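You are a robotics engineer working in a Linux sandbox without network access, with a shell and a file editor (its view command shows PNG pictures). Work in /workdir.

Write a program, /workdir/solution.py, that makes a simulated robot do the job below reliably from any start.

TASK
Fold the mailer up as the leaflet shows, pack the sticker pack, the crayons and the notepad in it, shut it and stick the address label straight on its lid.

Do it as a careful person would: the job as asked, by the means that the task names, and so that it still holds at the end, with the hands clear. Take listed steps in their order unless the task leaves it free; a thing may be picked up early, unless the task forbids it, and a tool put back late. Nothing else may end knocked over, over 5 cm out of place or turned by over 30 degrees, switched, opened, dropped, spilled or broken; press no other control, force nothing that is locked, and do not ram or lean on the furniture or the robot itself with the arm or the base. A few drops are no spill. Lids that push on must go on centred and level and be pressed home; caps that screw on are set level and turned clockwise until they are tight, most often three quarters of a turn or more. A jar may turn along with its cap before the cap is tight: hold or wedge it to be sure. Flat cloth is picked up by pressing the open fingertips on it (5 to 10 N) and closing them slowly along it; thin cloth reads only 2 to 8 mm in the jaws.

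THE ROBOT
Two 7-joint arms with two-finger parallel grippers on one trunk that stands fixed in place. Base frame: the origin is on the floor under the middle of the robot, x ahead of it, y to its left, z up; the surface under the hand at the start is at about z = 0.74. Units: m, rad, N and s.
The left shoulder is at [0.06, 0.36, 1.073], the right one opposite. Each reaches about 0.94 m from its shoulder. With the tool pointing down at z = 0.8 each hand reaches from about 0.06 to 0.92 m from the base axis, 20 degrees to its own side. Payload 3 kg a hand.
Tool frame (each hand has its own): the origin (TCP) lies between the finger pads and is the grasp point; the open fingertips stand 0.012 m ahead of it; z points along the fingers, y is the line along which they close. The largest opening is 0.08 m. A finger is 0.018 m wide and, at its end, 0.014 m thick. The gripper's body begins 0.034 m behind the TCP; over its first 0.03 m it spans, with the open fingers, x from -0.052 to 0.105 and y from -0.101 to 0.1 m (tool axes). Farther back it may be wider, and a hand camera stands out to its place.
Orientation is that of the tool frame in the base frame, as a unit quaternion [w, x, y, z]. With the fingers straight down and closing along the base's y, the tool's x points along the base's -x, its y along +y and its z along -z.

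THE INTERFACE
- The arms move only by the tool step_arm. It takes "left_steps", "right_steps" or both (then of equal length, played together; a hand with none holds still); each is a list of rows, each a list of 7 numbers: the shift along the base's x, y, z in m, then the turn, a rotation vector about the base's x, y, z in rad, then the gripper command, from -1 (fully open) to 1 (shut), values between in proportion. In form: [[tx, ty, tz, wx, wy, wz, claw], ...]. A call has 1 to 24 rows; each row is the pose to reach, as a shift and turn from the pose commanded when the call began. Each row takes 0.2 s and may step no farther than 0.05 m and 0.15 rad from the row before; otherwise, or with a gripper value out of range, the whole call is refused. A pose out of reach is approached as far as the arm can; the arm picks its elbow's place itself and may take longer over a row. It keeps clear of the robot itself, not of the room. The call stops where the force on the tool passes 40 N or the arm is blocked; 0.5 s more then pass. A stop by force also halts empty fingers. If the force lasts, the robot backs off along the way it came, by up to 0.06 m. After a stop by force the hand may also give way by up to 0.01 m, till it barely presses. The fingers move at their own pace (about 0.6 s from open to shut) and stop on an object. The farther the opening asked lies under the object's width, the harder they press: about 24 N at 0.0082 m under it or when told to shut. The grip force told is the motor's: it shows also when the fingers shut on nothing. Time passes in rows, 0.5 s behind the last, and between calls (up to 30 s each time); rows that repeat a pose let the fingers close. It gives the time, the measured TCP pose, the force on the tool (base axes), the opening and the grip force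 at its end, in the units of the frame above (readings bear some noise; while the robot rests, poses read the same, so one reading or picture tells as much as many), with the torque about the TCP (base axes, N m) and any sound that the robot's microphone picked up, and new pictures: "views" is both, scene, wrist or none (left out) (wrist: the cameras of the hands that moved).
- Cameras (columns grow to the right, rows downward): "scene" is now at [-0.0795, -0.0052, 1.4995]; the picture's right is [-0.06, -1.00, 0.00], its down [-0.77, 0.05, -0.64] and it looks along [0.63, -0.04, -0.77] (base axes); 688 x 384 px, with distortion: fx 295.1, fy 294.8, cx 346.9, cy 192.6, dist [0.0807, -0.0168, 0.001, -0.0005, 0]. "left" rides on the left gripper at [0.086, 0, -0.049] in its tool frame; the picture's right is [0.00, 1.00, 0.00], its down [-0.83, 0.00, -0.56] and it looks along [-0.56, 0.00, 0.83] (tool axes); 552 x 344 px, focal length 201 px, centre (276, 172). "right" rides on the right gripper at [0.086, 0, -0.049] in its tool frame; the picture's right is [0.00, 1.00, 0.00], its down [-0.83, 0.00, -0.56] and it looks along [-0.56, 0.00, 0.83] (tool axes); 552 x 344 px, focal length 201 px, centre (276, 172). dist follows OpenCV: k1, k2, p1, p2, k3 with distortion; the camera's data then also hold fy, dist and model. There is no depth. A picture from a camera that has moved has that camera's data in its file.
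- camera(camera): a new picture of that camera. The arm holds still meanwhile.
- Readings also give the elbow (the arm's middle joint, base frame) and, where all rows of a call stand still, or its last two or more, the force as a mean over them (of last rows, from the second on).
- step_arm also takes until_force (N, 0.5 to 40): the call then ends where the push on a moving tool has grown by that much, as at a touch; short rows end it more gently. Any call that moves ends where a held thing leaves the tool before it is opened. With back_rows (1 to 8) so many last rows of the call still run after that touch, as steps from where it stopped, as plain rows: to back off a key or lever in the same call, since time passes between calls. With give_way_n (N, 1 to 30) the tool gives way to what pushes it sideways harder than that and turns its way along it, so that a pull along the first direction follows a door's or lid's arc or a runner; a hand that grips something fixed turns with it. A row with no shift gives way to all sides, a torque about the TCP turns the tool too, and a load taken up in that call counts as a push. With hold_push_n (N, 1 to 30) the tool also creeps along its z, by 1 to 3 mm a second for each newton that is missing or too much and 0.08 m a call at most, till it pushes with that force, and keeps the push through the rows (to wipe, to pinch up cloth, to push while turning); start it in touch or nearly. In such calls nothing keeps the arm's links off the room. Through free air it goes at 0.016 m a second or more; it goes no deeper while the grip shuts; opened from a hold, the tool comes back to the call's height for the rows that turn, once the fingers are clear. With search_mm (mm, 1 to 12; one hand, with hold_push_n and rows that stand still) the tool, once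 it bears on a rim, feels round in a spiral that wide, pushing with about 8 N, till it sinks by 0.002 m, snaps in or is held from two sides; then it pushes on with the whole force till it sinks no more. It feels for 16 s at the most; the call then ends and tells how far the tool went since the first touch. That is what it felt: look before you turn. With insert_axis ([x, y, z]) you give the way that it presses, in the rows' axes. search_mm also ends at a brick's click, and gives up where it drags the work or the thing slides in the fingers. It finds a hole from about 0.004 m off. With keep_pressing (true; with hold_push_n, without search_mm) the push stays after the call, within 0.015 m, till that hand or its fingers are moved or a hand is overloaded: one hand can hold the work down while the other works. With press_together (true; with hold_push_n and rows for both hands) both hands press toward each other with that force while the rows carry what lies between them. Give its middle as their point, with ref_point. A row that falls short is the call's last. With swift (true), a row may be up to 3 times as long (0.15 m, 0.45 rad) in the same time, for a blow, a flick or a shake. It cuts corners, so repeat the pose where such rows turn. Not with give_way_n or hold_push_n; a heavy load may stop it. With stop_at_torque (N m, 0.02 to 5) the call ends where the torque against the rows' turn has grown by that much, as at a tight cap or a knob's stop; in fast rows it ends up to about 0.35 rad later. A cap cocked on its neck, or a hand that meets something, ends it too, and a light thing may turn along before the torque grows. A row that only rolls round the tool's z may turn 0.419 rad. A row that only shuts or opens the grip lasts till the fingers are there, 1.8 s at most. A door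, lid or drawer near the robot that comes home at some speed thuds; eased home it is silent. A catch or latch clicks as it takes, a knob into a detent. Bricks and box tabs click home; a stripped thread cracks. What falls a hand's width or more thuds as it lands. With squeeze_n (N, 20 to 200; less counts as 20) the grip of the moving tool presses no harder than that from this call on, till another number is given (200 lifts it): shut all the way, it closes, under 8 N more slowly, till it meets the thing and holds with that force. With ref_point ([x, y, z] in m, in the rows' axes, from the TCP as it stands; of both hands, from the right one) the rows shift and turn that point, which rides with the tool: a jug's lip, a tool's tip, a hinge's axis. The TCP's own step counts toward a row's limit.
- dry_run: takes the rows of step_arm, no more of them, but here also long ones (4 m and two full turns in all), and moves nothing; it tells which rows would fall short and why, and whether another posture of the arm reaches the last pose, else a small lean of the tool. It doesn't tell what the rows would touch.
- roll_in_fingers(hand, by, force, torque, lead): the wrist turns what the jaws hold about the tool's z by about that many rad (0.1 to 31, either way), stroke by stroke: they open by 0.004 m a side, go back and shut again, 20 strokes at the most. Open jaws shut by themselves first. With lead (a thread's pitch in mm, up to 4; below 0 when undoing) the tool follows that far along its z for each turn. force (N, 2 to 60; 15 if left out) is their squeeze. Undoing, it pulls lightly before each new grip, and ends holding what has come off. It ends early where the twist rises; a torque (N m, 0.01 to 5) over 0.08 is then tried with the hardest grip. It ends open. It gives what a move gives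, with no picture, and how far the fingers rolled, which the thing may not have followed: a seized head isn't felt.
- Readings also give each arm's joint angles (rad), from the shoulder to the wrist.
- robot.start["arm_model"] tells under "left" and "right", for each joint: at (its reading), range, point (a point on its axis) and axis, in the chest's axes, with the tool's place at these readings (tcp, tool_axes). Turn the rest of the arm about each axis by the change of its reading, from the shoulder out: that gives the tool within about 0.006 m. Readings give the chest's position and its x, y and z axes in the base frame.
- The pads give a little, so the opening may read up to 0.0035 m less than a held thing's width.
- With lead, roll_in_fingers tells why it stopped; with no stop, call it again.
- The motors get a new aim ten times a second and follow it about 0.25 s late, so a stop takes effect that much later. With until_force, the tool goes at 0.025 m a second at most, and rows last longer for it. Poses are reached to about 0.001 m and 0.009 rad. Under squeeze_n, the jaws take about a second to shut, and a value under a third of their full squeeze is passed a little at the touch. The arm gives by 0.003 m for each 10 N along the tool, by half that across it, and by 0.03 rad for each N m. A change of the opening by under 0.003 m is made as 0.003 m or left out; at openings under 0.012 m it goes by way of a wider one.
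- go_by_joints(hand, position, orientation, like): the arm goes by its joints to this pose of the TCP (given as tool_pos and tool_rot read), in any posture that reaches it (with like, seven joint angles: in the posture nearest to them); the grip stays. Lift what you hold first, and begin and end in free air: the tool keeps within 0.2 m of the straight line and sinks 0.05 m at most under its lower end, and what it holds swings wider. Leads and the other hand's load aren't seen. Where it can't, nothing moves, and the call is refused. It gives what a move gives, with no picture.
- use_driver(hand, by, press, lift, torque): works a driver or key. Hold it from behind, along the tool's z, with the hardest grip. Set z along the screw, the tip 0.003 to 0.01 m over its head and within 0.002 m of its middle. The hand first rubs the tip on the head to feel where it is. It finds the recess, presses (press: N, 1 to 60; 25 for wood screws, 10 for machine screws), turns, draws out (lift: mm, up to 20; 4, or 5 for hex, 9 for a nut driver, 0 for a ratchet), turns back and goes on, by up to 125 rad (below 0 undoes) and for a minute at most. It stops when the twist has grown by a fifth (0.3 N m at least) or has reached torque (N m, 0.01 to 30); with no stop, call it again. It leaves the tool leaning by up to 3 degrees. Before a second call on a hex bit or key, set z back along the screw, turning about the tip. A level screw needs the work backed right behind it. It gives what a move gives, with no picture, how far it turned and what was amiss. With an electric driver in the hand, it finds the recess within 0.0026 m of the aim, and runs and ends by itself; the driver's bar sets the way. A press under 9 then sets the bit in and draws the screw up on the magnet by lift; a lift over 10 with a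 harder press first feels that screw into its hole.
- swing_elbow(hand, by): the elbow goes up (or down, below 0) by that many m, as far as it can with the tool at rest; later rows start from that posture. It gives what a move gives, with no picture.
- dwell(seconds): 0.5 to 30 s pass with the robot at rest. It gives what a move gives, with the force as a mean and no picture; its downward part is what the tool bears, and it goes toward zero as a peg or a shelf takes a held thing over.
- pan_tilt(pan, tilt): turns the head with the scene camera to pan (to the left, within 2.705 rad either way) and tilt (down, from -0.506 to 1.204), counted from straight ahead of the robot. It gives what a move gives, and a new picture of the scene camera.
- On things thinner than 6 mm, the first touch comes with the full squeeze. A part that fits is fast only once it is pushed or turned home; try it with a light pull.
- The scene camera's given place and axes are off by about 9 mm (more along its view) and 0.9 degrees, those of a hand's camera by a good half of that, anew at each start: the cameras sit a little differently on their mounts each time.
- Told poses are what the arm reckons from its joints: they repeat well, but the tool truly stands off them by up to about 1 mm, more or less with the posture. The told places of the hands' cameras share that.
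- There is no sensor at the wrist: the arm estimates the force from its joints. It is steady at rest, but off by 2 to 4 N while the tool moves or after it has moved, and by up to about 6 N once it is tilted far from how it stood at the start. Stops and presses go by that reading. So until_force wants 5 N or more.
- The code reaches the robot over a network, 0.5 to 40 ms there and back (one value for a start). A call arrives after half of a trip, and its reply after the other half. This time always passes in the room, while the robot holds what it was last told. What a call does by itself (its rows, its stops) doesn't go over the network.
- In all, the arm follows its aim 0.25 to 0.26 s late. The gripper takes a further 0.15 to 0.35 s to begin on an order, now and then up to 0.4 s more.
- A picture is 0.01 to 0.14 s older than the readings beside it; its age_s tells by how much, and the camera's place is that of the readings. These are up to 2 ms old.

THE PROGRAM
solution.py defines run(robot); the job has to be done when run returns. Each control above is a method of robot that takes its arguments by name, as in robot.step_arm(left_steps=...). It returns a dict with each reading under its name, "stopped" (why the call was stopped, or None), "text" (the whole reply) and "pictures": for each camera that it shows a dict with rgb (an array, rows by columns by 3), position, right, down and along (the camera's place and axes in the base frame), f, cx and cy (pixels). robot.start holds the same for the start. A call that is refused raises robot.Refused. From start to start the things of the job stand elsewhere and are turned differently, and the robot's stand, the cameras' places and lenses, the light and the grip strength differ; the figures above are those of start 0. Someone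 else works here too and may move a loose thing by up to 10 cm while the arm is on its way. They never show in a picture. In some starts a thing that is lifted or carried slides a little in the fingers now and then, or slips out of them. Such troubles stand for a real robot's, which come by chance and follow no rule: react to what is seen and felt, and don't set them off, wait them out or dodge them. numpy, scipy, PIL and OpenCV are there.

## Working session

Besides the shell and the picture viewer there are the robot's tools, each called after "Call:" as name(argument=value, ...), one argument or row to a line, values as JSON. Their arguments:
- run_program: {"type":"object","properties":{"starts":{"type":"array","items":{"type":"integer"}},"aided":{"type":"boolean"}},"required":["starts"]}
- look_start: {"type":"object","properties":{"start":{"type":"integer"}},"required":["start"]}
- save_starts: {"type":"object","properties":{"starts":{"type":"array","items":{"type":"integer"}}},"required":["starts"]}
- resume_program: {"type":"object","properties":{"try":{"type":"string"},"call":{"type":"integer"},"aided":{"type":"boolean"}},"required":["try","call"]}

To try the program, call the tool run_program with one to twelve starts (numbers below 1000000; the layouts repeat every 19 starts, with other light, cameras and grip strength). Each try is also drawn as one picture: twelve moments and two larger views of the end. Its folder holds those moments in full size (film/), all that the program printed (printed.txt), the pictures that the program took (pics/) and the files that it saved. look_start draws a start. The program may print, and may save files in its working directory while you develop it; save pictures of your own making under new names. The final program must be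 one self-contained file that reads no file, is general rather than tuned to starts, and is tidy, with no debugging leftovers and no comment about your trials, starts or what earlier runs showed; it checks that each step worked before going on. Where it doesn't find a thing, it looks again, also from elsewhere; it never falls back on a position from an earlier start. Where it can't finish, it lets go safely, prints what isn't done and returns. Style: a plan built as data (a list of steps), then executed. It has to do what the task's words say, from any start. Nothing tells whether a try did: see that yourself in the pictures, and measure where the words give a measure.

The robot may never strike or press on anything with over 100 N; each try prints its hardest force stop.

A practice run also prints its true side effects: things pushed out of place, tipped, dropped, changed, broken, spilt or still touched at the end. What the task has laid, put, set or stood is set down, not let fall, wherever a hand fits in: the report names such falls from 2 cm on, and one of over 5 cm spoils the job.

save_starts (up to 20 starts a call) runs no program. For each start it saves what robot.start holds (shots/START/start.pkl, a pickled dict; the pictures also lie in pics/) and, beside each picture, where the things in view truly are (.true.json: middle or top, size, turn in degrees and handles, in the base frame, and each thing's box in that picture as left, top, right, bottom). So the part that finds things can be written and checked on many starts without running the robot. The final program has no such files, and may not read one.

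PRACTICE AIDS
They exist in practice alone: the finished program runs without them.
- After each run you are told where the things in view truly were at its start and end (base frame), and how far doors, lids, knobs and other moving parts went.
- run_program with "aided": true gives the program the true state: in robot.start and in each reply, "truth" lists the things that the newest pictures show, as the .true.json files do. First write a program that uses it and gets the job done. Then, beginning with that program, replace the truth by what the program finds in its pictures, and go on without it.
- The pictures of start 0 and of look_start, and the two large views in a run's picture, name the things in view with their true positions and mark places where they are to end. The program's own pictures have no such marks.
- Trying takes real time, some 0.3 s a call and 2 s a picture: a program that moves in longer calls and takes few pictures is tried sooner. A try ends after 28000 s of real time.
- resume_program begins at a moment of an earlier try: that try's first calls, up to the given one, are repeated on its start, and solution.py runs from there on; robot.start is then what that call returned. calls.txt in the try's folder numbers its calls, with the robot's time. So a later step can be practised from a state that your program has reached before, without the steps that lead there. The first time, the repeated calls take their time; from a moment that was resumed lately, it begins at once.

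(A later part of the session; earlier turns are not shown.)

```bash
cd /workdir && cat src/f_plan.py && cat model.py && cat build.sh && cat harness.py
```

```text
    # -- troubles

    def back_off(self):
        """Takes the hands clear of everything, with whatever they still carry, and looks at the mailer afresh."""
        arms = self.arms
        for hand in [hand for hand in self.loads if hand == "left" and arms.opening(hand) < ITEMS[self.loads[hand][0]].size[0] - 6]:
            del self.loads[hand]
        for hand in self.free_hands():
            if arms.tip(hand)[2] < TABLE + 0.19:
                if hand not in self.loads and arms.aim[hand].gap < 30:
                    arms.grip(hand, 30, may_stop=True)
                arms.go(hand, drawn_back(arms.aim[hand], 90), pace=20, may_stop=True)
        if self.holder:
            self.let_go()
        self.park()
        if self.room:
            self.locate(*self.unsure)

    def put_down(self):
        """Sets what the hands carry back where they took it."""
        for hand, (_, pose) in self.loads.items():
            self.arms.go(hand, raised(pose, 80), raised(pose, 1), pace=20, may_stop=True)
            self.arms.grip(hand, pose.gap + 24)
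            self.arms.go(hand, drawn_back(self.arms.aim[hand], 80))


# ---------------------------------------------------------------- the plan

Step = namedtuple("Step", "what action check")
TRIES = 3


def call(method, *arguments):
    return lambda job: method(job, *arguments)


PLAN = [
    Step("find the things on the table", Job.survey, None),
    Step("lift the lid off the table", Job.start_back_wall, call(Job.require, 14, "back wall")),
    Step("fold up the front wall", Job.raise_front_wall, call(Job.require, 66, "front wall")),
    Step("fold up the back wall", Job.raise_back_wall, call(Job.require, 74, "back wall")),
    *[Step(f"fold in the {hand} ears", call(Job.fold_ears, hand), call(Job.require, 66, hand + " back ear", hand + " front ear"))
      for hand in ("right", "left")],
    *[Step(f"roll the {hand} side over the ears", call(Job.fold_side, hand), call(Job.require, 78, hand + " outer wall", hand + " inner wall"))
      for hand in ("left", "right")],
    Step("stand the box clear of the tray", Job.make_room_to_pack, Job.locate),
    *[Step(f"pack the {name}", call(Job.pack, name, x, floor), call(Job.require_packed, name))
      for name, x, floor in (("sticker pack", 40, CARD), ("crayons", -40, CARD), ("notepad", 40, CARD + 17))],
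    Step("stand the box clear for shutting", Job.make_room_to_shut, None),
    Step("tuck the lid's wings in", Job.tuck_wings, call(Job.require, 36, "lid")),
    Step("shut the lid", Job.shut_lid, call(Job.require, 84, "lid")),
    Step("stick the label on the lid", Job.stick_label, None),
    Step("press the label down", Job.smooth_label, Job.require_label),
]


def execute(job, plan):
    """Runs the steps in order, each with its check, and gives those that are left undone."""
    for number, step in enumerate(plan):
        for job.attempt in range(TRIES):
            try:
                if job.attempt:
                    job.back_off()
                step.action(job)
                if step.check:
                    step.check(job)
                break
            except (Trouble, job.robot.Refused) as trouble:
                print(f"{step.what}: {trouble}")
        else:
            return plan[number:]
    return []


def run(robot):
    job = Job(robot)
    undone = execute(job, PLAN)
    for ending in (job.back_off, job.put_down) if undone else ():
        try:
            ending()
        except (Trouble, robot.Refused) as trouble:
            print(f"letting go: {trouble}")
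    print("Not done: " + "; ".join(step.what for step in undone) if undone else "The mailer is packed, shut and labelled.")
"""Offline stand-in for the robot: kinematics and clearances only."""
import numpy as np, pickle
from scipy.spatial.transform import Rotation as Rot
START=pickle.load(open('/workdir/shots/0/start.pkl','rb'))
CH=np.array([0,0,1.073])
def rodr(a,t):
    K=np.array([[0,-a[2],a[1]],[a[2],0,-a[0]],[-a[1],a[0],0]]); return np.eye(3)+np.sin(t)*K+(1-np.cos(t))*K@K
class Arm:
    def __init__(s,h):
        m=START['arm_model'][h]; s.h=h
        s.q0=np.array(m['at']); s.lim=np.array(m['range']); s.P=np.array(m['point'])+CH
        s.A=np.array(m['axis']); s.A/=np.linalg.norm(s.A,axis=1)[:,None]
        s.t=np.array(m['tcp'])+CH; s.T=Rot.from_matrix(np.array(m['tool_axes']).T).as_matrix(); s.q=s.q0.copy()
    def fk(s,q):
        R=np.eye(3); d=np.zeros(3); P=[];A=[]
        for i in range(7):
            p=R@s.P[i]+d; a=R@s.A[i]; P.append(p);A.append(a)
            Q=rodr(a,q[i]-s.q0[i]); R=Q@R; d=Q@(d-p)+p
        return R@s.t+d,R@s.T,np.array(P),np.array(A)
    def ik(s,p,R,q=None,n=40):
        q=(s.q if q is None else q).copy()
        for it in range(n):
            t,T,P,A=s.fk(q); e=np.r_[p-t,0.3*Rot.from_matrix(R@T.T).as_rotvec()]
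            J=np.vstack([np.cross(A,t-P).T,0.3*A.T])
            lo=q-s.lim[:,0]; hi=s.lim[:,1]-q
            push=np.clip(0.25-lo,0,1)-np.clip(0.25-hi,0,1)
            if np.linalg.norm(e)<2e-4 and it>=3: break
            w=np.ones(7)
            for k in range(3):
                Jw=J*w; Ji=Jw.T@np.linalg.inv(Jw@Jw.T+1e-5*np.eye(6))
                dq=w*(Ji@e)+(w*((np.eye(7)-Ji@Jw)@(push*0.4)) if it<6 else 0)
                bad=((q+dq<s.lim[:,0])|(q+dq>s.lim[:,1]))&(w>0)&(np.minimum(lo,hi)<1e-3)
                if not bad.any(): break
                w[bad]=0
            m=np.abs(dq).max()
            q=np.clip(q+dq*min(1,0.25/max(m,1e-9)),s.lim[:,0],s.lim[:,1])
        t,T,P,A=s.fk(q)
        return q,np.linalg.norm(np.r_[p-t,0.3*Rot.from_matrix(R@T.T).as_rotvec()])
    def capsules(s):
        t,T,P,A=s.fk(s.q); z=T[:,2]; tip=t+0.012*z
        y5=A[5]*(1 if s.h=='right' else -1); w=P[4]; f=A[4]*np.sign(A[4]@(w-P[3]))
        e5=w-0.384*f; j7=tip-0.219*z
        return [('upper',P[0],P[2],.075),('elbow',P[3]-.06*A[3],P[3]+.06*A[3],.062),('fore',e5,w-.22*f,.062),
                ('bar',w-.2*f+.04*y5,w+.09*y5,.04),('cap',w+.07*y5,w,.05),('l6',w,j7,.048),('j7',tip-.19*z,tip-.258*z,.045),('l7',tip-.155*z,tip-.16*z,.05)]
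def hand_boxes(w):
    """(name, centre, half) in the tool frame, m"""
    B=[('slab',(0,0,-46),(20,104,12)),('slab',(0,0,-88),(30,104,30)),('box',(-40,0,-73),(12,17,23)),('cam',(97,0,-73),(20,21,22)),('strut',(42,0,-98),(14,6,8)),('strut',(68,0,-86),(14,6,8))]
    for g in (1,-1): B+=[('finger',(0,g*(w/2+7),2),(9,7,10)),('finger',(0,g*(w/2+12),-21),(9,12,13))]
    return [(n,np.array(c)/1000,np.array(h)/1000) for n,c,h in B]
def box_points(c,h):
    g=[np.linspace(-a,a,max(2,int(2*a/0.012)+1)) for a in h]
    P=np.stack(np.meshgrid(*g,indexing='ij'),-1).reshape(-1,3); return c+P[(np.abs(np.abs(P)-h)<1e-9).sum(1)>=1]
_cache={}
def hand_points(w):
    k=int(round(w/4))*4
    if k not in _cache:
        L=[(n,box_points(c,h)) for n,c,h in hand_boxes(k)]
        _cache[k]=(np.vstack([p for n,p in L]),np.concatenate([[n]*len(p) for n,p in L]))
    return _cache[k]
def sd_box(P,c,h):
    d=np.abs(P-c)-h; return np.linalg.norm(np.maximum(d,0),axis=-1)+np.minimum(d.max(-1),0)
def sd_cap(P,a,b,r):
    u=b-a; t=np.clip((P-a)@u/(u@u),0,1); return np.linalg.norm(P-a-t[:,None]*u,axis=1)-r
class Fake:
    class Refused(Exception): pass
    def __init__(s,start=0,obstacles=()):
        st=pickle.load(open(f'/workdir/shots/{start}/start.pkl','rb')); s.start=st
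        s.arm={h:Arm(h) for h in ('left','right')}; s.w={h:80 for h in s.arm}; s.p={};s.R={}
        for h,a in s.arm.items():
            a.q=np.array(st[h+'_joint angles']); s.p[h],s.R[h]=a.fk(a.q)[:2]
        s.obst=list(obstacles)+[('stand',np.array([-.03,0,.64]),np.eye(3),np.array([.2,.6,.1]))]
        s.t=0; s.worst={}; s.tag=''; s.extra=None; s.trace=[]
    def cloud(s,h):
        P,n=hand_points(s.w[h]); P=P@s.R[h].T+s.p[h]; r=np.zeros(len(P)); caps=s.arm[h].capsules()
        C=np.vstack([np.linspace(a,b,6) for _,a,b,_ in caps])
        return np.vstack([P,C]),np.r_[r,np.repeat([c[3] for c in caps],6)],np.r_[n,np.repeat([c[0] for c in caps],6)],caps
    def note(s,kind,v,what):
        k=(s.tag,kind)
        if k not in s.worst or v<s.worst[k][0]: s.worst[k]=(v,what)
    def check(s,moved):
        C={h:s.cloud(h) for h in s.arm}
        P,r,n,_=C['left']; Q=(P-s.p['right'])@s.R['right']
        for name,d in [(m,sd_box(Q,c,h)) for m,c,h in hand_boxes(s.w['right'])]+[(m,sd_cap(P,a,b,q)) for m,a,b,q in C['right'][3]]:
            i=np.argmin(d-r); s.note('arms',1000*(d-r)[i],f'{n[i]}/{name}')
        for h in moved:
            P,r,n,_=C[h]; body=n!='finger'
            on=P[:,0]>s.edge; z=np.where(on&body,P[:,2]-r-.74,1); i=np.argmin(z); s.note('table',1000*z[i],f'{h[0]} {n[i]}')
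            for name,c,R,half in s.obst+(s.extra() if s.extra else []):
                d=sd_box((P-c)@R,0,half)-r
                if name.startswith('m ') and not s.tag.endswith('>J'): d=np.where(body,d,1)
                if name=='stand': d=np.where((n=='upper'),1,d)
                i=np.argmin(d); s.note('mailer' if name.startswith('m ') else 'room',1000*d[i],f'{h[0]} {n[i]}/{name}')
    edge=0.24
    def reply(s):
        r={'stopped':None,'text':'','time':round(s.t,1),'pictures':{}}
        for h in s.arm:
            r[h+'_tool_pos']=s.p[h].copy(); r[h+'_tool_rot']=np.roll(Rot.from_matrix(s.R[h]).as_quat(),1)
            r[h+'_wrist_force']=np.zeros(3); r[h+'_opening']=max(3,s.w[h]+(10 if round(s.w[h],3) in(40,36) else 0))/1000; r[h+'_joint angles']=s.arm[h].q.copy(); r[h+'_elbow']=s.arm[h].fk(s.arm[h].q)[2][3]
        return r
    def step_arm(s,left_steps=None,right_steps=None,**k):
        rows={h:r for h,r in (('left',left_steps),('right',right_steps)) if r}; base={h:(s.p[h],s.R[h]) for h in rows}
        for i in range(len(next(iter(rows.values())))):
            change=False
            for h,r in rows.items():
                if i and r[i]==r[i-1]: continue
                change=True
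                s.p[h]=base[h][0]+r[i][:3]; s.R[h]=Rot.from_rotvec(r[i][3:6]).as_matrix()@base[h][1]; s.w[h]=(1-r[i][6])*40
                a=s.arm[h]; a.q,e=a.ik(s.p[h],s.R[h]); m=np.minimum(a.q-a.lim[:,0],a.lim[:,1]-a.q)
                s.note('reach',np.degrees(m.min()) if e<1e-3 else -1000*e,f'{h[0]} j{m.argmin()+1}')
            if change: s.check(rows); s.note('elbow',640-1000*s.arm['left'].fk(s.arm['left'].q)[2][3][1],'')
            s.t+=.2
        s.t+=.5; return s.reply()
    def go_by_joints(s,hand,position,orientation,like=None):
        a=s.arm[hand]; p=np.array(position); R=Rot.from_quat(np.roll(orientation,-1)).as_matrix()
        q,e=a.ik(p,R,np.array(like),200); q0=a.q.copy()
        for t in np.linspace(0,1,14)[1:]:
            a.q=q0+(q-q0)*t; s.p[hand],s.R[hand]=a.fk(a.q)[:2]; s.check([hand])
        s.p[hand],s.R[hand]=p,R; s.t+=3; return s.reply()
    def swing_elbow(s,hand,by):
        a=s.arm[hand]; c=s.chains[hand]
        if abs(c.swing(a.q))>10: a.q=swung(a,c,10*np.sign(c.swing(a.q)))
        s.t+=2; s.swings=getattr(s,'swings',0)+1; return s.reply()
    def dwell(s,seconds): s.t+=seconds; return s.reply()
    def report(s,limits=dict(reach=3,arms=15,table=6,room=10,mailer=3,elbow=160),everything=False):
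        out=[]
        for tag in dict.fromkeys(k[0] for k in s.worst):
            L=[f'{k[1]} {v[0]:.0f} ({v[1]})' for k,v in s.worst.items() if k[0]==tag and (everything or v[0]<limits[k[1]])]
            if L: out.append(f'{tag}: '+', '.join(L))
        return out
def swung(a,c,deg):
    q=a.q.copy(); p,R=a.fk(q)[:2]
    for i in range(200):
        d=deg-c.swing(q)
        if abs(d)<.7: break
        t,T,P,A=a.fk(q); n=np.linalg.svd(np.vstack([np.cross(A,t-P).T,A.T]))[2][-1]
        n*=np.sign((c.swing(q+1e-3*n)-c.swing(q))*d); q2=q+n*.03
        if np.any((q2<a.lim[:,0]+.03)|(q2>a.lim[:,1]-.03)): break
        q=q2
    return a.ik(p,R,q)[0]
#!/bin/bash
# build.sh                      -> final program
# build.sh 'python args' [state.pkl] -> practice build: practise(robot, args)
cd /workdir; cat src/[a-f]_*.py > solution.py
if [ -n "$1" ]; then
  python3 - "$1" "$2" <<'PY'
import sys,re,base64
src=open('solution.py').read()
h=open('harness.py').read()
# let the plan's steps dispatch to the logging subclass
src=src.replace("return lambda job: method(job, *arguments)","return lambda job: getattr(job, method.__name__)(*arguments)").replace(", Job.locate)",", call(Job.locate))")
st=repr(base64.b64encode(open(sys.argv[2],'rb').read()).decode()) if sys.argv[2] else 'None'
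extra=open('probe.py').read() if 'plan=' in sys.argv[1] else ''
open('solution.py','w').write(src+h+extra+f"\nSTATE={st}\ndef run(robot):\n    practise(robot,state=STATE,{sys.argv[1]})\n")
if sys.argv[2]:
    import pickle,zlib; print('resume at call',pickle.loads(zlib.decompress(open(sys.argv[2],'rb').read()))['n'])
PY
fi
python3 -m py_compile solution.py && wc -l solution.py


# ================================================================ PRACTICE HARNESS
import pickle, zlib, base64, time, traceback
_f=lambda v:','.join(f'{x:.0f}' for x in v)
_ab=lambda n:''.join(w[0] for w in n.split()).upper()+('n' if 'inner' in n else '')
class Counting:
    def __init__(s,robot,job,n): s._r=robot; s.n=n; s._job=job; s.start=robot.start; s.Refused=robot.Refused
    def __getattr__(s,k):
        f=getattr(s._r,k)
        def g(**a):
            try: r=f(**a)
            except s._r.Refused as e: s._job.log('REFUSED',k,str(e)[:300]); raise
            s.n+=1; s._job.logcall(k,a,r); return r
        return g
class Logged(Job):
    soft=True; watch={}; stepno=0; busy=False
    KEEP=('gains','unsure','mounts','bends','edge','items','label','mailer','holder','lean','loads')
    def __init__(s,robot,state=None):
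        s.logf=open('log.txt','w'); s.fullf=open('full.txt','w'); s.T={}; s.fresh={}; s.t=0
        st=pickle.loads(zlib.decompress(base64.b64decode(state))) if state else None
        c=Counting(robot,s,st['n'] if st else 0)
        if st: c.start={**st['start'],**{k:v for k,v in robot.start.items()}}
        Job.__init__(s,c)
        if st:
            un=lambda v:Frame(*v[1:]) if isinstance(v,tuple) and len(v) and isinstance(v[0],str) and v[0]=='F' else Pose(*v[1:]) if isinstance(v,tuple) and len(v) and isinstance(v[0],str) and v[0]=='P' else {k:un(x) for k,x in v.items()} if isinstance(v,dict) else tuple(map(un,v)) if isinstance(v,tuple) else v
            for k,v in st['job'].items(): setattr(s,k,un(v))
            s.arms.aim=un(st['aim']); s.room=Room.__new__(Room); s.room.gaps=[g.astype(float) for g in st['gaps']]
    def dump(s,name):
        pk=lambda v:('F',v.origin.tolist(),v.yaw,v.side) if isinstance(v,Frame) else ('P',*v) if isinstance(v,Pose) else {k:pk(x) for k,x in v.items()} if isinstance(v,dict) else tuple(map(pk,v)) if isinstance(v,tuple) else v
        if s.room: open(name,'wb').write(zlib.compress(pickle.dumps(dict(n=s.robot.n,job={k:pk(getattr(s,k)) for k in s.KEEP if hasattr(s,k)},aim=pk(s.arms.aim),gaps=[np.clip(g,-120,120).astype(np.int8) for g in s.room.gaps],start={k:v for k,v in s.robot.start.items() if k not in('pictures','truth')}))))
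    def log(s,*a): print(*a,file=s.logf,flush=True); print(*a,file=s.fullf,flush=True)
    def state(s,r):
        m=s.mailer; o=[]
        for h in HANDS:
            ax=Rotation.from_quat(np.roll(r[h+'_tool_rot'],-1)).as_matrix()
            o.append(f"{h[0]} {_f(m.local(np.array(r[h+'_tool_pos'])+ax[:,2]*.012))} F {_f(np.array(r[h+'_wrist_force'])@m.axes)} o{1000*r[h+'_opening']:.1f}"+(f" g{r[h+'_grip_force']:.0f}" if r[h+'_grip_force']>2 else ''))
        return ' | '.join(o)
    def logcall(s,k,a,r):
        T=r.get('truth') or []
        if isinstance(T,dict): T=T.get('things',T)
        if k=='camera':
            for t in T: s.T[t['name']]=s.fresh[t['name']]=t
        if k in('camera','dry_run') or 'left_tool_pos' not in r: return
        s.t=r['time']; t=r.get('text','')
        extra=[l for l in t.split('\n') if l.strip() and not l.startswith(('time','left_','right_','chest','head pan','stopped','stops so far')) and 'joints allow' not in l and 'icture' not in l]
        if k in('swing_elbow','go_by_joints','pan_tilt'): extra=[]
        fr=sys._getframe(2); names=[]
        while fr and len(names)<2:
            if 'Job' in fr.f_code.co_qualname or 'Bench' in fr.f_code.co_qualname: names.append(f'{fr.f_code.co_name}:{fr.f_lineno}')
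            fr=fr.f_back
        line=f"{s.robot.n} t={s.t:.0f} {'' if k=='step_arm' else k+' '}{names[0] if names else ''} {s.state(r)} {(r.get('stopped') or '')[:90]} {' '.join(extra)[:160]}"
        big=max(np.linalg.norm(r[h+'_wrist_force']) for h in HANDS)>30
        if extra or r.get('stopped') or big: s.log(line)
        else: print(line,file=s.fullf,flush=True)
        print('      q',*[np.round(r[h+'_joint angles'],1) for h in HANDS],file=s.fullf)
        if k=='step_arm' and not s.busy and (cams:=next((s.watch[w] for w in (s.stepno,*[n.split(':')[0] for n in names]) if w in s.watch),None)):
            s.busy=True; s.fresh={}
            for c in cams: s.robot.camera(camera=c)
            print('      #',s.robot.n,s.truth(),file=s.fullf,flush=True); s.busy=False
    def truth(s):
        o=[]; F=s.mailer
        if 'mailer' in s.fresh:
            m=s.fresh['mailer']; F=Frame([*m['centre'][:2],.74],m['yaw']); o.append(f"M[{_f(s.mailer.local(m['centre']))} y{wrap(m['yaw']-s.mailer.yaw):.1f} t{m['tilt']}]")
        if 'mailer back wall' not in s.fresh:
            for n in ('mailer lid','mailer left back ear','mailer right back ear'):
                if n in s.fresh and 'pivot' in s.fresh[n]:
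                    p=F.local(s.fresh[n]['pivot']); o.append(f"bw~{np.degrees(np.arctan2(p[2]-1.5,p[1]-59)):.0f}"); break
        for n,t in sorted(s.fresh.items()):
            if 'now' in t and abs(t['now'])>2 and not (s.stepno>8 and abs(t['now']-90)<4 and 'lid' not in n and 'tuck' not in n): o.append(f"{_ab(n[7:])}={t['now']:.0f}")
            elif n in (*ITEMS,'address label') and 'centre' in t and (np.abs(F.local(t['centre'])[:2])<(130,100)).all(): o.append(f"{n[:4]}[{_f(F.local(t['centre']))} y{wrap(t.get('yaw',0)-F.yaw,180):.0f} t{t.get('tilt')}]")
        return ' '.join(o)
    def look(s,*c): s.fresh={}; return Job.look(s,*c)
    def _match(s,*a):
        r=Job._match(s,*a); s.shares.append(round(float(r[2]),2)); return r
    def locate(s,*g):
        s.shares=[]
        try: Job.locate(s,*g)
        except Trouble as e:
            s.log('  LOCATE FAILED',e,s.shares,s.truth())
            if not(s.soft and 'mailer' in s.fresh and 'clearly' in str(e)): raise
            m=s.fresh['mailer']; s.mailer=Frame([*m['centre'][:2],.74],m['yaw']); s.bends.update({n[7:]:t['now'] for n,t in s.fresh.items() if 'now' in t})
        s.log(f"  #{s.robot.n} t={s.t:.0f} at {s.mailer.origin[0]:.3f},{s.mailer.origin[1]:.3f},{wrap(s.mailer.yaw+90):.0f} {s.shares}",' '.join(f'{_ab(n)}:{s.bends[n]:.0f}' for n in dict.fromkeys([*g,'back wall','lid','base']) if s.bends.get(n)),'||',s.truth())
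    def require(s,least,*names):
        try: Job.require(s,least,*names)
        except Trouble as e:
            tr=[s.fresh.get('mailer '+n,{}).get('now') for n in names]
            if not(s.soft and 'only' in str(e) and all(v is not None and v>=least for v in tr)): raise
            s.log('  FALSE ALARM',e); s.bends.update(zip(names,tr))
    def require_packed(s,name):
        try: Job.require_packed(s,name)
        except Trouble as e:
            t=s.fresh.get(name)
            if not(s.soft and 'in the box' in str(e) and t and (np.abs(s.mailer.local(t['centre'])[:2])<(75,45)).all()): raise
            s.log('  FALSE ALARM',e); s.arms.go("left", s.item_grip(s.mailer, (-260, -50, 120), WIDEST)); s.locate()
    def seek_item(s,name,views=()):
        Job.seek_item(s,name,views); t=s.T.get(name)
        if t and s.stepno: s.log(f"  {name} err {_f(s.items[name].local(t['centre']))} y{wrap(t['yaw']-90-s.items[name].yaw,180):.0f}")
    def seek_label(s,views=()):
        Job.seek_label(s,views); t=s.T.get('address label')
        if t: s.log(f"  label err {np.round(s.label.local(t['centre']),1)} y{wrap(t['yaw']-s.label.yaw,180):.1f}")
import sys
def practise(robot,first=0,last=99,state=None,watch={},soft=True,tries=2,plan=None):
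    global TRIES
    TRIES=tries; job=Logged(robot,state); job.watch=watch; job.soft=soft
    def marked(k,step):
        def action(j):
            j.stepno=k; j.log(f'== {k} {step.what} (call {j.robot.n}, t={j.t:.0f}{", AGAIN" if j.attempt else ""})')
            if not j.attempt: j.dump(f'state{k:02d}.pkl')
            guard(step.action,j)
        def guard(f,j):
            try: f(j)
            except Trouble as e: j.log('  TROUBLE',e); raise
        def check(j):
            if step.check:
                j.dump(f'state{k:02d}c.pkl'); guard(step.check,j)
        return step._replace(action=action,check=check)
    try: undone=execute(job,[marked(k,p) for k,p in enumerate(plan or PLAN)][first:last+1])
    except Exception: job.log(traceback.format_exc()); raise
    job.log('END',f'call {job.robot.n} t={job.t:.0f}',[u.what for u in undone][:1]); job.dump('stateEND.pkl')
    return job
```

```bash
cd /workdir && cat src/b_model.py src/d_bench.py
```

```text
# ---------------------------------------------------------------- the blank

CARD = 3.0
Rim = namedtuple("Rim", "numbers points outward")


class Panel:
    """A convex piece of the blank. It hangs on its parent by a crease through `pivot` and points `outward`."""

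    def __init__(self, parent, pivot, outward, outline):
        self.parent, self.pivot, self.outward = parent, np.array(pivot, float), outward
        self.outline = cv2.convexHull(np.float32(outline))[:, 0].astype(float)
        self.sides = np.roll(self.outline, -1, axis=0) - self.outline
        normals = self.sides[:, ::-1] * (1, -1) / np.linalg.norm(self.sides, axis=1, keepdims=True)
        self.bounds = normals, (normals * self.outline).sum(1)


def _flap(parent, pivot, outward, half_outline):
    """A flap that is symmetric about its middle; the outline is given as (along the crease, outward)."""
    across, out = heading(outward - 90)[:2], heading(outward)[:2]
    return Panel(parent, pivot, outward, [pivot + s * a * across + b * out for a, b in half_outline for s in (1, -1)])


def _blank():
    """The panels in the blank's frame: X to the right, Y toward the lid, origin in the middle of the base."""
    panels = {
        "base": _flap(None, (0, 59.0), -90, [(98.3, 0), (98.3, 118)]),
        "front wall": _flap("base", (0, -59.0), -90, [(94.8, 0), (94.8, 58)]),
        "back wall": _flap("base", (0, 59.0), 90, [(94.8, 0), (94.8, 58.1)]),
        "lid": _flap("back wall", (0, 117.1), 90, [(88, 0), (88, 114.6)]),
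        "tuck flap": _flap("lid", (0, 231.7), 90, [(83, 0), (83, 33), (77.5, 43.5), (70, 49), (61, 51.3)]),
    }
    ear = np.array([(94.8, 61.7), (146, 61.7), (150, 66), (150, 99), (125.5, 112.7), (94.8, 115)])
    wing = np.array([(87, 117.5), (94, 119), (105.5, 126), (117.5, 137.5), (128.5, 153), (136, 167.5), (136, 207.5), (87, 225)])
    for hand, s in SIDE.items():
        out = 90 - 90 * s
        panels.update({
            hand + " front ear": Panel("front wall", (94.8 * s, -88), out, ear * (s, -1)),
            hand + " back ear": Panel("back wall", (94.8 * s, 88), out, ear * (s, 1)),
            hand + " lid wing": Panel("lid", (87.0 * s, 170), out, wing * (s, 1)),
            hand + " outer wall": _flap("base", (98.3 * s, 0), out, [(60, 0), (60, 58.1)]),
            hand + " wall top": _flap(hand + " outer wall", (156.4 * s, 0), out, [(56, 0), (56, 6.7)]),
            hand + " inner wall": _flap(hand + " wall top", (163.1 * s, 0), out, [(56, 0), (53.2, 55.6)]),
        })
    return panels


def _rim():
    """Points every few mm along the sides of all panels."""
    rows = [(number, corner + side * (k + 0.5) / count, normal)
            for number, panel in enumerate(PANELS.values())
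            for corner, side, normal in zip(panel.outline, panel.sides, panel.bounds[0])
            for count in [int(np.linalg.norm(side) / 7)] for k in range(count)]
    return Rim(*map(np.array, zip(*rows)))


PANELS = _blank()
RIM = _rim()
SPOTS = RIM.numbers[::4], np.column_stack([RIM.points - 5 * RIM.outward, np.full(len(RIM.points), CARD / 2)])[::4]


def lineage(name):
    """A panel and all those that it hangs on."""
    return [name] + lineage(PANELS[name].parent) if name else []


def fold(angles):
    """For each panel the rotation and shift that take its flat coordinates to the folded ones.

    The base's own angle is how far the mailer has rocked back over its rear crease.
    """
    placed = {}
    for name, panel in PANELS.items():
        pivot = np.array([*panel.pivot, CARD / 2])
        own = turn(heading(panel.outward - 90), angles.get(name, 0.0))
        axes, shift = placed.get(panel.parent, (np.eye(3), np.zeros(3)))
        placed[name] = (axes @ own, shift + axes @ (pivot - own @ pivot))
    return placed


# ---------------------------------------------------------------- looking about and moving the mailer

INWARD, AHEAD, OUTWARD, BEHIND = 180.0, 90.0, 0.0, 270.0     # bearings in a hand's own frame
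CAMERAS = ("scene", *HANDS)
ELBOWS_UP = (0.08, -0.32, 0.0, 2.79, 0.0, 0.67, 0.08)
HOLD_POSTURE = (0.8, 0.2, -0.1, 2.7, 1.0, 0.5, -1.9)
LOOKOUTS = ((0.40, 0.34), (0.52, 0.42), (0.42, 0.47), (0.60, 0.33))     # x and sideways distance, m
TRAY_FLOOR = TABLE + 0.004
FEEDER_TOP = TABLE + 0.075
OVERHANG = 29.0             # mm of the front wall that stick out over the table's edge
GOOD_FIT = 0.62             # share of the mailer's outline that has to match the views

# The room that a step needs round the mailer, as (X from, X to, Y from, Y to, what it passes above), in mm.
# X runs out to the side of the hand that does the step.
BOX = [(-102, 102, -62, 62, LOW), (-140, 140, 40, 110, OVER_TRAY), (-90, 90, 110, 135, OVER_FEEDER)]
FLAPS = [(-222, 222, -60, 60, LOW), (-150, 150, -115, 115, LOW)]
SLIDE_ROOM = [(190, 260, -10, 40, OVER_TRAY)]
BLANK = FLAPS + [(-136, 136, 140, 210, LOW), (-83, 83, 210, 283, LOW)]


class Bench:
    """What is known of the table and of the mailer on it, and the ways to shift the mailer."""

    def __init__(self, robot):
        self.robot, self.arms = robot, Arms(robot)
        self.mounts = {camera: np.zeros(6) for camera in CAMERAS}
        self.gains = {}
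        self.mailer = Frame((0.5, 0.0, TABLE), -90)     # the frame of the mailer's base
        self.bends = {}                                 # degrees that each crease is bent
        self.unsure = set()                             # creases that were bent since the last check
        self.edge = self.room = self.label = None
        self.items = {}
        self.holder, self.lean = None, 0.0              # the hand that pinches the front wall
        self.loads = {}                                 # for each hand, what it carries and the pose where it took that
        self.attempt = 0

    # -- looking

    def look(self, *cameras):
        views = []
        for camera in cameras:
            picture = self.robot.camera(camera=camera)["pictures"][camera]
            if camera not in self.gains:
                self.gains[camera] = white_balance(picture)
            views.append(View(camera, picture, self.mounts[camera], self.gains[camera]))
        return views

    def expect(self, bends):
        """Notes the bends that a move is about to leave in the card."""
        self.bends.update(bends)
        self.unsure.update(bends)

    def free_hands(self):
        return [hand for hand in HANDS if hand != self.holder]

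    def parked(self, hand, mailer=None, shift=0.0):
        """A pose clear of the mailer from which the hand's camera sees it."""
        x, y, _ = (mailer or self.mailer).origin
        y = min(y - 0.33, -0.3) if hand == "right" else np.clip(y + 0.33, 0.27, 0.43)
        frame = Frame((np.clip(x - 0.05, 0.42, 0.48), y, TABLE), -90, SIDE[hand])
        return frame.pose((0, -shift, 200 + shift), attitude(-50), self.arms.aim[hand].gap if hand in self.loads else WIDEST)

    def aside(self, hand, pose, outward, up=0.0):
        return shifted(pose, self.mailer.of(hand).axes @ (outward, 0, up))

    def park(self, shift=0.0):
        self.retire({hand: self.parked(hand, shift=shift) for hand in self.free_hands()})

    def retire(self, poses):
        """Takes hands that are clear of everything to these poses, with the elbows up and the wrists unwound."""
        arms = self.arms
        away = [hand for hand, pose in poses.items() if np.linalg.norm(arms.aim[hand].place - pose.place) > 0.06]
        for hand in list(filter(arms.wound_up, away)):
            arms.take_posture(hand, ELBOWS_UP, shifted(poses[hand], (0, -50 * SIDE[hand], 50)))
            away.remove(hand)
        arms.move({hand: [pose] for hand, pose in poses.items()}, rest=1)
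        for hand in filter(arms.wound_up, away):
            arms.take_posture(hand, ELBOWS_UP)

    def lookout(self, hand, number):
        x, aside = LOOKOUTS[number % len(LOOKOUTS)]
        aside = max(aside, 0.3 - SIDE[hand] * self.mailer.origin[1] * bool(self.bends))
        return Frame((x, 0, TABLE), -90, SIDE[hand]).pose((1000 * aside, 0, 240), attitude(BEHIND), WIDEST)

    def seek(self, hand, what, find, views=()):
        """Finds a thing in the views at hand, else in new ones from other places."""
        for number in range(len(LOOKOUTS) + 1):
            if number:
                self.arms.go(hand, self.lookout(hand, number - 1), rest=1)
                views = self.look(hand, "scene")
            found = next(filter(None, map(find, views)), None)
            if found:
                return found
        raise Trouble(f"the {what} is nowhere to be seen")

    def seek_item(self, name, views=()):
        self.items[name] = self.seek("left", name, lambda view: find_item(view, ITEMS[name], TRAY_FLOOR, 5.0), views)

    def seek_label(self, views=()):
        plane = Frame((0.58, -0.38, FEEDER_TOP), -90)
        self.label = self.seek("right", "label", lambda view: find_label(view, plane, 300), views)

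    def survey(self):
        """Finds everything on the table. Seen from three sides, the flat blank also shows how the cameras sit."""
        arms = self.arms
        self.retire({hand: self.lookout(hand, self.attempt) for hand in HANDS})
        self.robot.pan_tilt(pan=0.0, tilt=0.92)
        views = self.look(*CAMERAS)
        guesses = [search_mailer(views, Frame((0.5, 0.0, TABLE), yaw), {}, 240, 30) for yaw in range(0, 360, 60)]
        fits = [fit_mailer(views, guess, {}, mounts=self.mounts, reaches=(14, 10, 6, 3)) for guess in guesses]
        self.mailer = max(fits, key=lambda fit: fit[2])[0]
        square = Frame(self.mailer.origin, -90)
        for at, camera in (((140, -70, 240), -60), ((140, 30, 180), 10)):
            arms.move({hand: [square.of(hand).pose(at, attitude(camera), WIDEST)] for hand in HANDS}, rest=2)
            views += self.look(*HANDS)
        self.mailer, _, share = fit_mailer(views, self.mailer, {}, mounts=self.mounts, reaches=(14, 10, 6, 3, 2, 2))
        self.edge = find_table_edge(views, self.mailer.origin[1])
        if share < 0.8 or self.edge is None:
            raise Trouble("the blank and the table's edge are not clearly seen")
        for name in ITEMS:
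            self.seek_item(name, [view for view in views if view.camera == "left"])
        self.seek_label([view for view in views if view.camera == "right"])
        self.room = Room(views, self.edge, np.mean([item.origin for item in self.items.values()], axis=0), self.label.origin)

    def locate(self, *gauged):
        """Parks the free hands and finds the mailer, its lid's bends and those of the `gauged` creases."""
        for shift in (0, 50, 100):
            self.park(shift)
            views = self.look("scene", *self.free_hands())
            for reach in (0, 140):
                frame = search_mailer(views, self.mailer, self.bends, reach, 40) if reach else self.mailer
                frame, bends, share = self._match(views, frame, gauged)
                if share > GOOD_FIT:
                    self.mailer, self.bends = frame, bends
                    return
        raise Trouble("the mailer is not clearly seen")

    def may_rock(self):
        """While the back wall is low, a raised front wall lets the mailer rest on its base or on its lid."""
        return "front wall" in self.bends and self.bends["back wall"] < 45

    def _match(self, views, frame, gauged):
        bends = dict(self.bends)
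        gauged = ["base"] * self.may_rock() + [name for name in PANELS if name in gauged and name != "base"]
        loose = sorted({*gauged, "back wall", "lid"}) if bends else []
        for _ in range(2):
            for name in gauged:
                bends[name] = gauge_bend(views, frame, bends, name, span(0, 36 if name == "base" else 102, 6))
            before = frame
            frame, bends, share = fit_mailer(views, frame, bends, loose)
            if share > GOOD_FIT and np.linalg.norm(before.local(frame.origin)) < 4:
                break
        return frame, bends, share

    def approach(self, routes, **options):
        """Takes the hands near the mailer and makes sure that it has not been moved meanwhile."""
        self.arms.move(routes, **options)
        if np.median([stray_share(view, self.mailer, self.bends) for view in self.look("scene", *self.free_hands())]) > 0.045:
            raise Trouble("the mailer is no longer where it was")

    # -- choosing where the mailer is to stand

    @staticmethod
    def spots(places, hand, points):
        """For each place (x, y, yaw) of the mailer, where points (X, Y) of a hand's frame lie on the table."""
        spots = np.array([SIDE[hand] * x + 1j * y for x, y in points]) / 1000
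        spots = places[:, :1] + 1j * places[:, 1:2] + np.exp(1j * np.radians(places[:, 2:])) * spots
        return np.stack([spots.real, spots.imag], -1)

    def place(self):
        return np.array([[*self.mailer.origin[:2], self.mailer.yaw]])

    def clearance(self, places, needs, hand="right"):
        """For each place of the mailer, the mm that are left round the room it needs."""
        gaps = [np.full(len(places), np.inf)]
        for x0, x1, y0, y1, level in needs:
            border = [(x, y) for x in span(x0, x1, 20) for y in span(y0, y1, 20) if x in (x0, x1) or y in (y0, y1)]
            gaps.append(self.room.gap(self.spots(places, hand, border), level).min(1))
        return np.min(gaps, axis=0)

    def cramp(self, places, hand):
        """For each place of the mailer, the mm by which that hand's wrist would come too near its shoulder."""
        wrists = self.spots(places, hand, [(190, -110), (300, 0)]) - self.arms.chains[hand].points[1, :2]
        return np.maximum((320, 280) - 1000 * np.linalg.norm(wrists, axis=-1), 0).max(1)

    def best_place(self, xs, ys, yaws, liked, needs, hand, body, penalty):
        """The frame near `liked` that has room for the step, and for the mailer's `body` on the way there."""
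        places = np.stack(np.meshgrid(xs, ys, yaws), -1).reshape(-1, 3)
        here = np.array([*self.mailer.origin[:2], np.mean(yaws) + wrap(self.mailer.yaw - np.mean(yaws))])
        on_way = np.min([self.clearance(here + (places - here) * share, body, hand) for share in (0.25, 0.5, 0.75)], axis=0)
        room = np.minimum(self.clearance(places, body + needs, hand), 22) + np.minimum(on_way, 8)
        x, y, yaw = places[np.argmin((((places - liked) / (0.018, 0.036, 5.0)) ** 2).sum(1) - 4 * room + penalty(places))]
        return Frame((x, y, TABLE), yaw)

    def work_place(self, needs, hand, body, hands=HANDS, crowding=lambda places: 0):
        def penalty(places):
            return sum(self.cramp(places, each) ** 2 for each in hands) / 12 + crowding(places)
        xs = span(max(0.36, self.edge + 0.075), 0.58, 0.01)
        return self.best_place(xs, span(-0.26, 0.16, 0.01), span(-115, -65, 5), (0.47, 0.0, -90), needs, hand, body, penalty)

    # -- sliding the flat blank

    def bring_to_edge(self, needs, penalty):
        """Slides the blank till its front wall sticks out squarely over the table's edge."""
        x, ys = self.edge + (117 - OVERHANG) / 1000, span(-0.26, 0.16, 0.01)
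        goal = self.best_place([x], ys, [-90], (x, -0.04, -90), needs, "right", [], penalty)
        for _ in range(9):
            across, ahead, _ = goal.local(self.mailer.origin)
            angle = wrap(goal.yaw - self.mailer.yaw)
            if abs(across) < 14 and abs(ahead) < 4 and abs(angle) < 3:
                return
            stop = goal
            if abs(angle) > 45:
                yaw = self.mailer.yaw + angle / np.ceil(abs(angle) / 45)
                stop = self.best_place(span(x - 0.02, x + 0.15, 0.01), ys, [yaw], (*goal.origin[:2], yaw), [], "right", BLANK, lambda places: 0)
            self.slide(stop)
            self.locate()
        raise Trouble("the blank does not follow the fingers")

    def slide(self, goal):
        """One stroke of both hands, pressed on the blank. It is longer by what the arms give and the fingers slip."""
        arms, start = self.arms, self.mailer
        angle, shift = wrap(goal.yaw - start.yaw), goal.origin - start.origin
        angle = 1.35 * angle + np.clip(angle, -1, 1)
        shift *= 1.08 + 0.004 / max(np.linalg.norm(shift), 0.004)
        askew = wrap(start.yaw + angle / 2 + 90)
        askew -= np.clip(askew, *np.clip(30 - abs(angle) / 2, 0, 20) * np.array([-1, 1]))
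        places = self.place() + np.outer((0, 0.5, 1), (*shift[:2], angle)) - (0, 0, askew)
        apart = {"left": 130, "right": 120 if self.clearance(places, SLIDE_ROOM).min() > 8 else 62}
        def fingers(hand, share, height):
            blank = Frame(start.origin + shift * share, start.yaw + angle * share)
            frame = Frame(blank.world((0, 15, 0)), blank.yaw - askew, SIDE[hand])
            return frame.pose((apart[hand], 0, height), attitude(OUTWARD, 12, OUTWARD))
        self.approach({hand: [fingers(hand, 0, 120)] for hand in HANDS})
        arms.move({hand: [fingers(hand, 0, 9)] for hand in HANDS})
        arms.move({hand: [fingers(hand, 0, 1)] for hand in HANDS}, pace=TOUCH)
        arms.move({hand: [fingers(hand, share, 1) for share in span(0, 1, 0.125)] for hand in HANDS}, pace=6, swing=0.05, may_stop=True)
        arms.move({hand: [raised(arms.aim[hand], 90)] for hand in HANDS})

    # -- holding the mailer by its front wall

    def wall_grip(self, hand, frame=None, lift=0.0, gap=0.0):
        """The pose of a hand that pinches the front wall, with the mailer standing at `frame`."""
        at = (80 - self.lean / 5, -59, 46 + lift + self.lean / 15)
        return (frame or self.mailer).of(hand).pose(at, attitude(OUTWARD, self.lean, OUTWARD), gap, (0, 0, 0))

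    def take_hold(self, hand, lean):
        if (self.holder, self.lean) == (hand, lean):
            return
        arms = self.arms
        if self.holder:
            self.let_go()
            self.locate()
        self.lean = lean
        around = self.wall_grip(hand, gap=56)
        before = shifted(around, -18 * self.mailer.axes[:, 1])
        arms.go(hand, self.parked(hand, shift=50))
        arms.take_posture(hand, HOLD_POSTURE, raised(shifted(before, self.mailer.of(hand).axes @ (35, -25, 0)), 80))
        self.approach({hand: [raised(before, 50)]})
        arms.go(hand, before, around, pace=25)
        self.holder = hand
        if not 1.0 < arms.grip(hand, 0) < 8.0:
            raise Trouble("the front wall is not between the fingers")
        self.bends["front wall"] = 90

    def carry(self, goal):
        """Draws the mailer over the table to the goal and holds it down there."""
        hand, other = self.holder, OTHER[self.holder]
        if np.linalg.norm(self.mailer.local(goal.origin)) > 12 or abs(wrap(goal.yaw - self.mailer.yaw)) > 3:
            self.arms.move({hand: [self.wall_grip(hand, lift=2), self.wall_grip(hand, goal, 2)],
                            other: [self.arms.aim[other], self.parked(other, goal)]}, pace=14, swing=0.05)
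            self.mailer = goal
        self.arms.go(hand, self.wall_grip(hand, lift=-3 - self.lean / 12), pace=2)
        if self.arms.opening(hand) < 1.0:
            raise Trouble("the front wall has slipped out of the fingers")
        self.locate()

    def let_go(self):
        hand, arms, ahead = self.holder, self.arms, self.mailer.axes[:, 1]
        self.holder = None
        arms.grip(hand, 56)
        before = shifted(arms.aim[hand], -18 * ahead)
        arms.go(hand, before, raised(before, 55), raised(shifted(before, self.mailer.of(hand).axes @ (35, -25, 0)), 80))

    def press(self, hand, pose, newtons):
        """Sets the fingers down on the card at `pose` and leans on it."""
        self.arms.go(hand, raised(pose, 5))
        self.arms.go(hand, raised(pose, -GIVE * newtons), pace=TOUCH)
```

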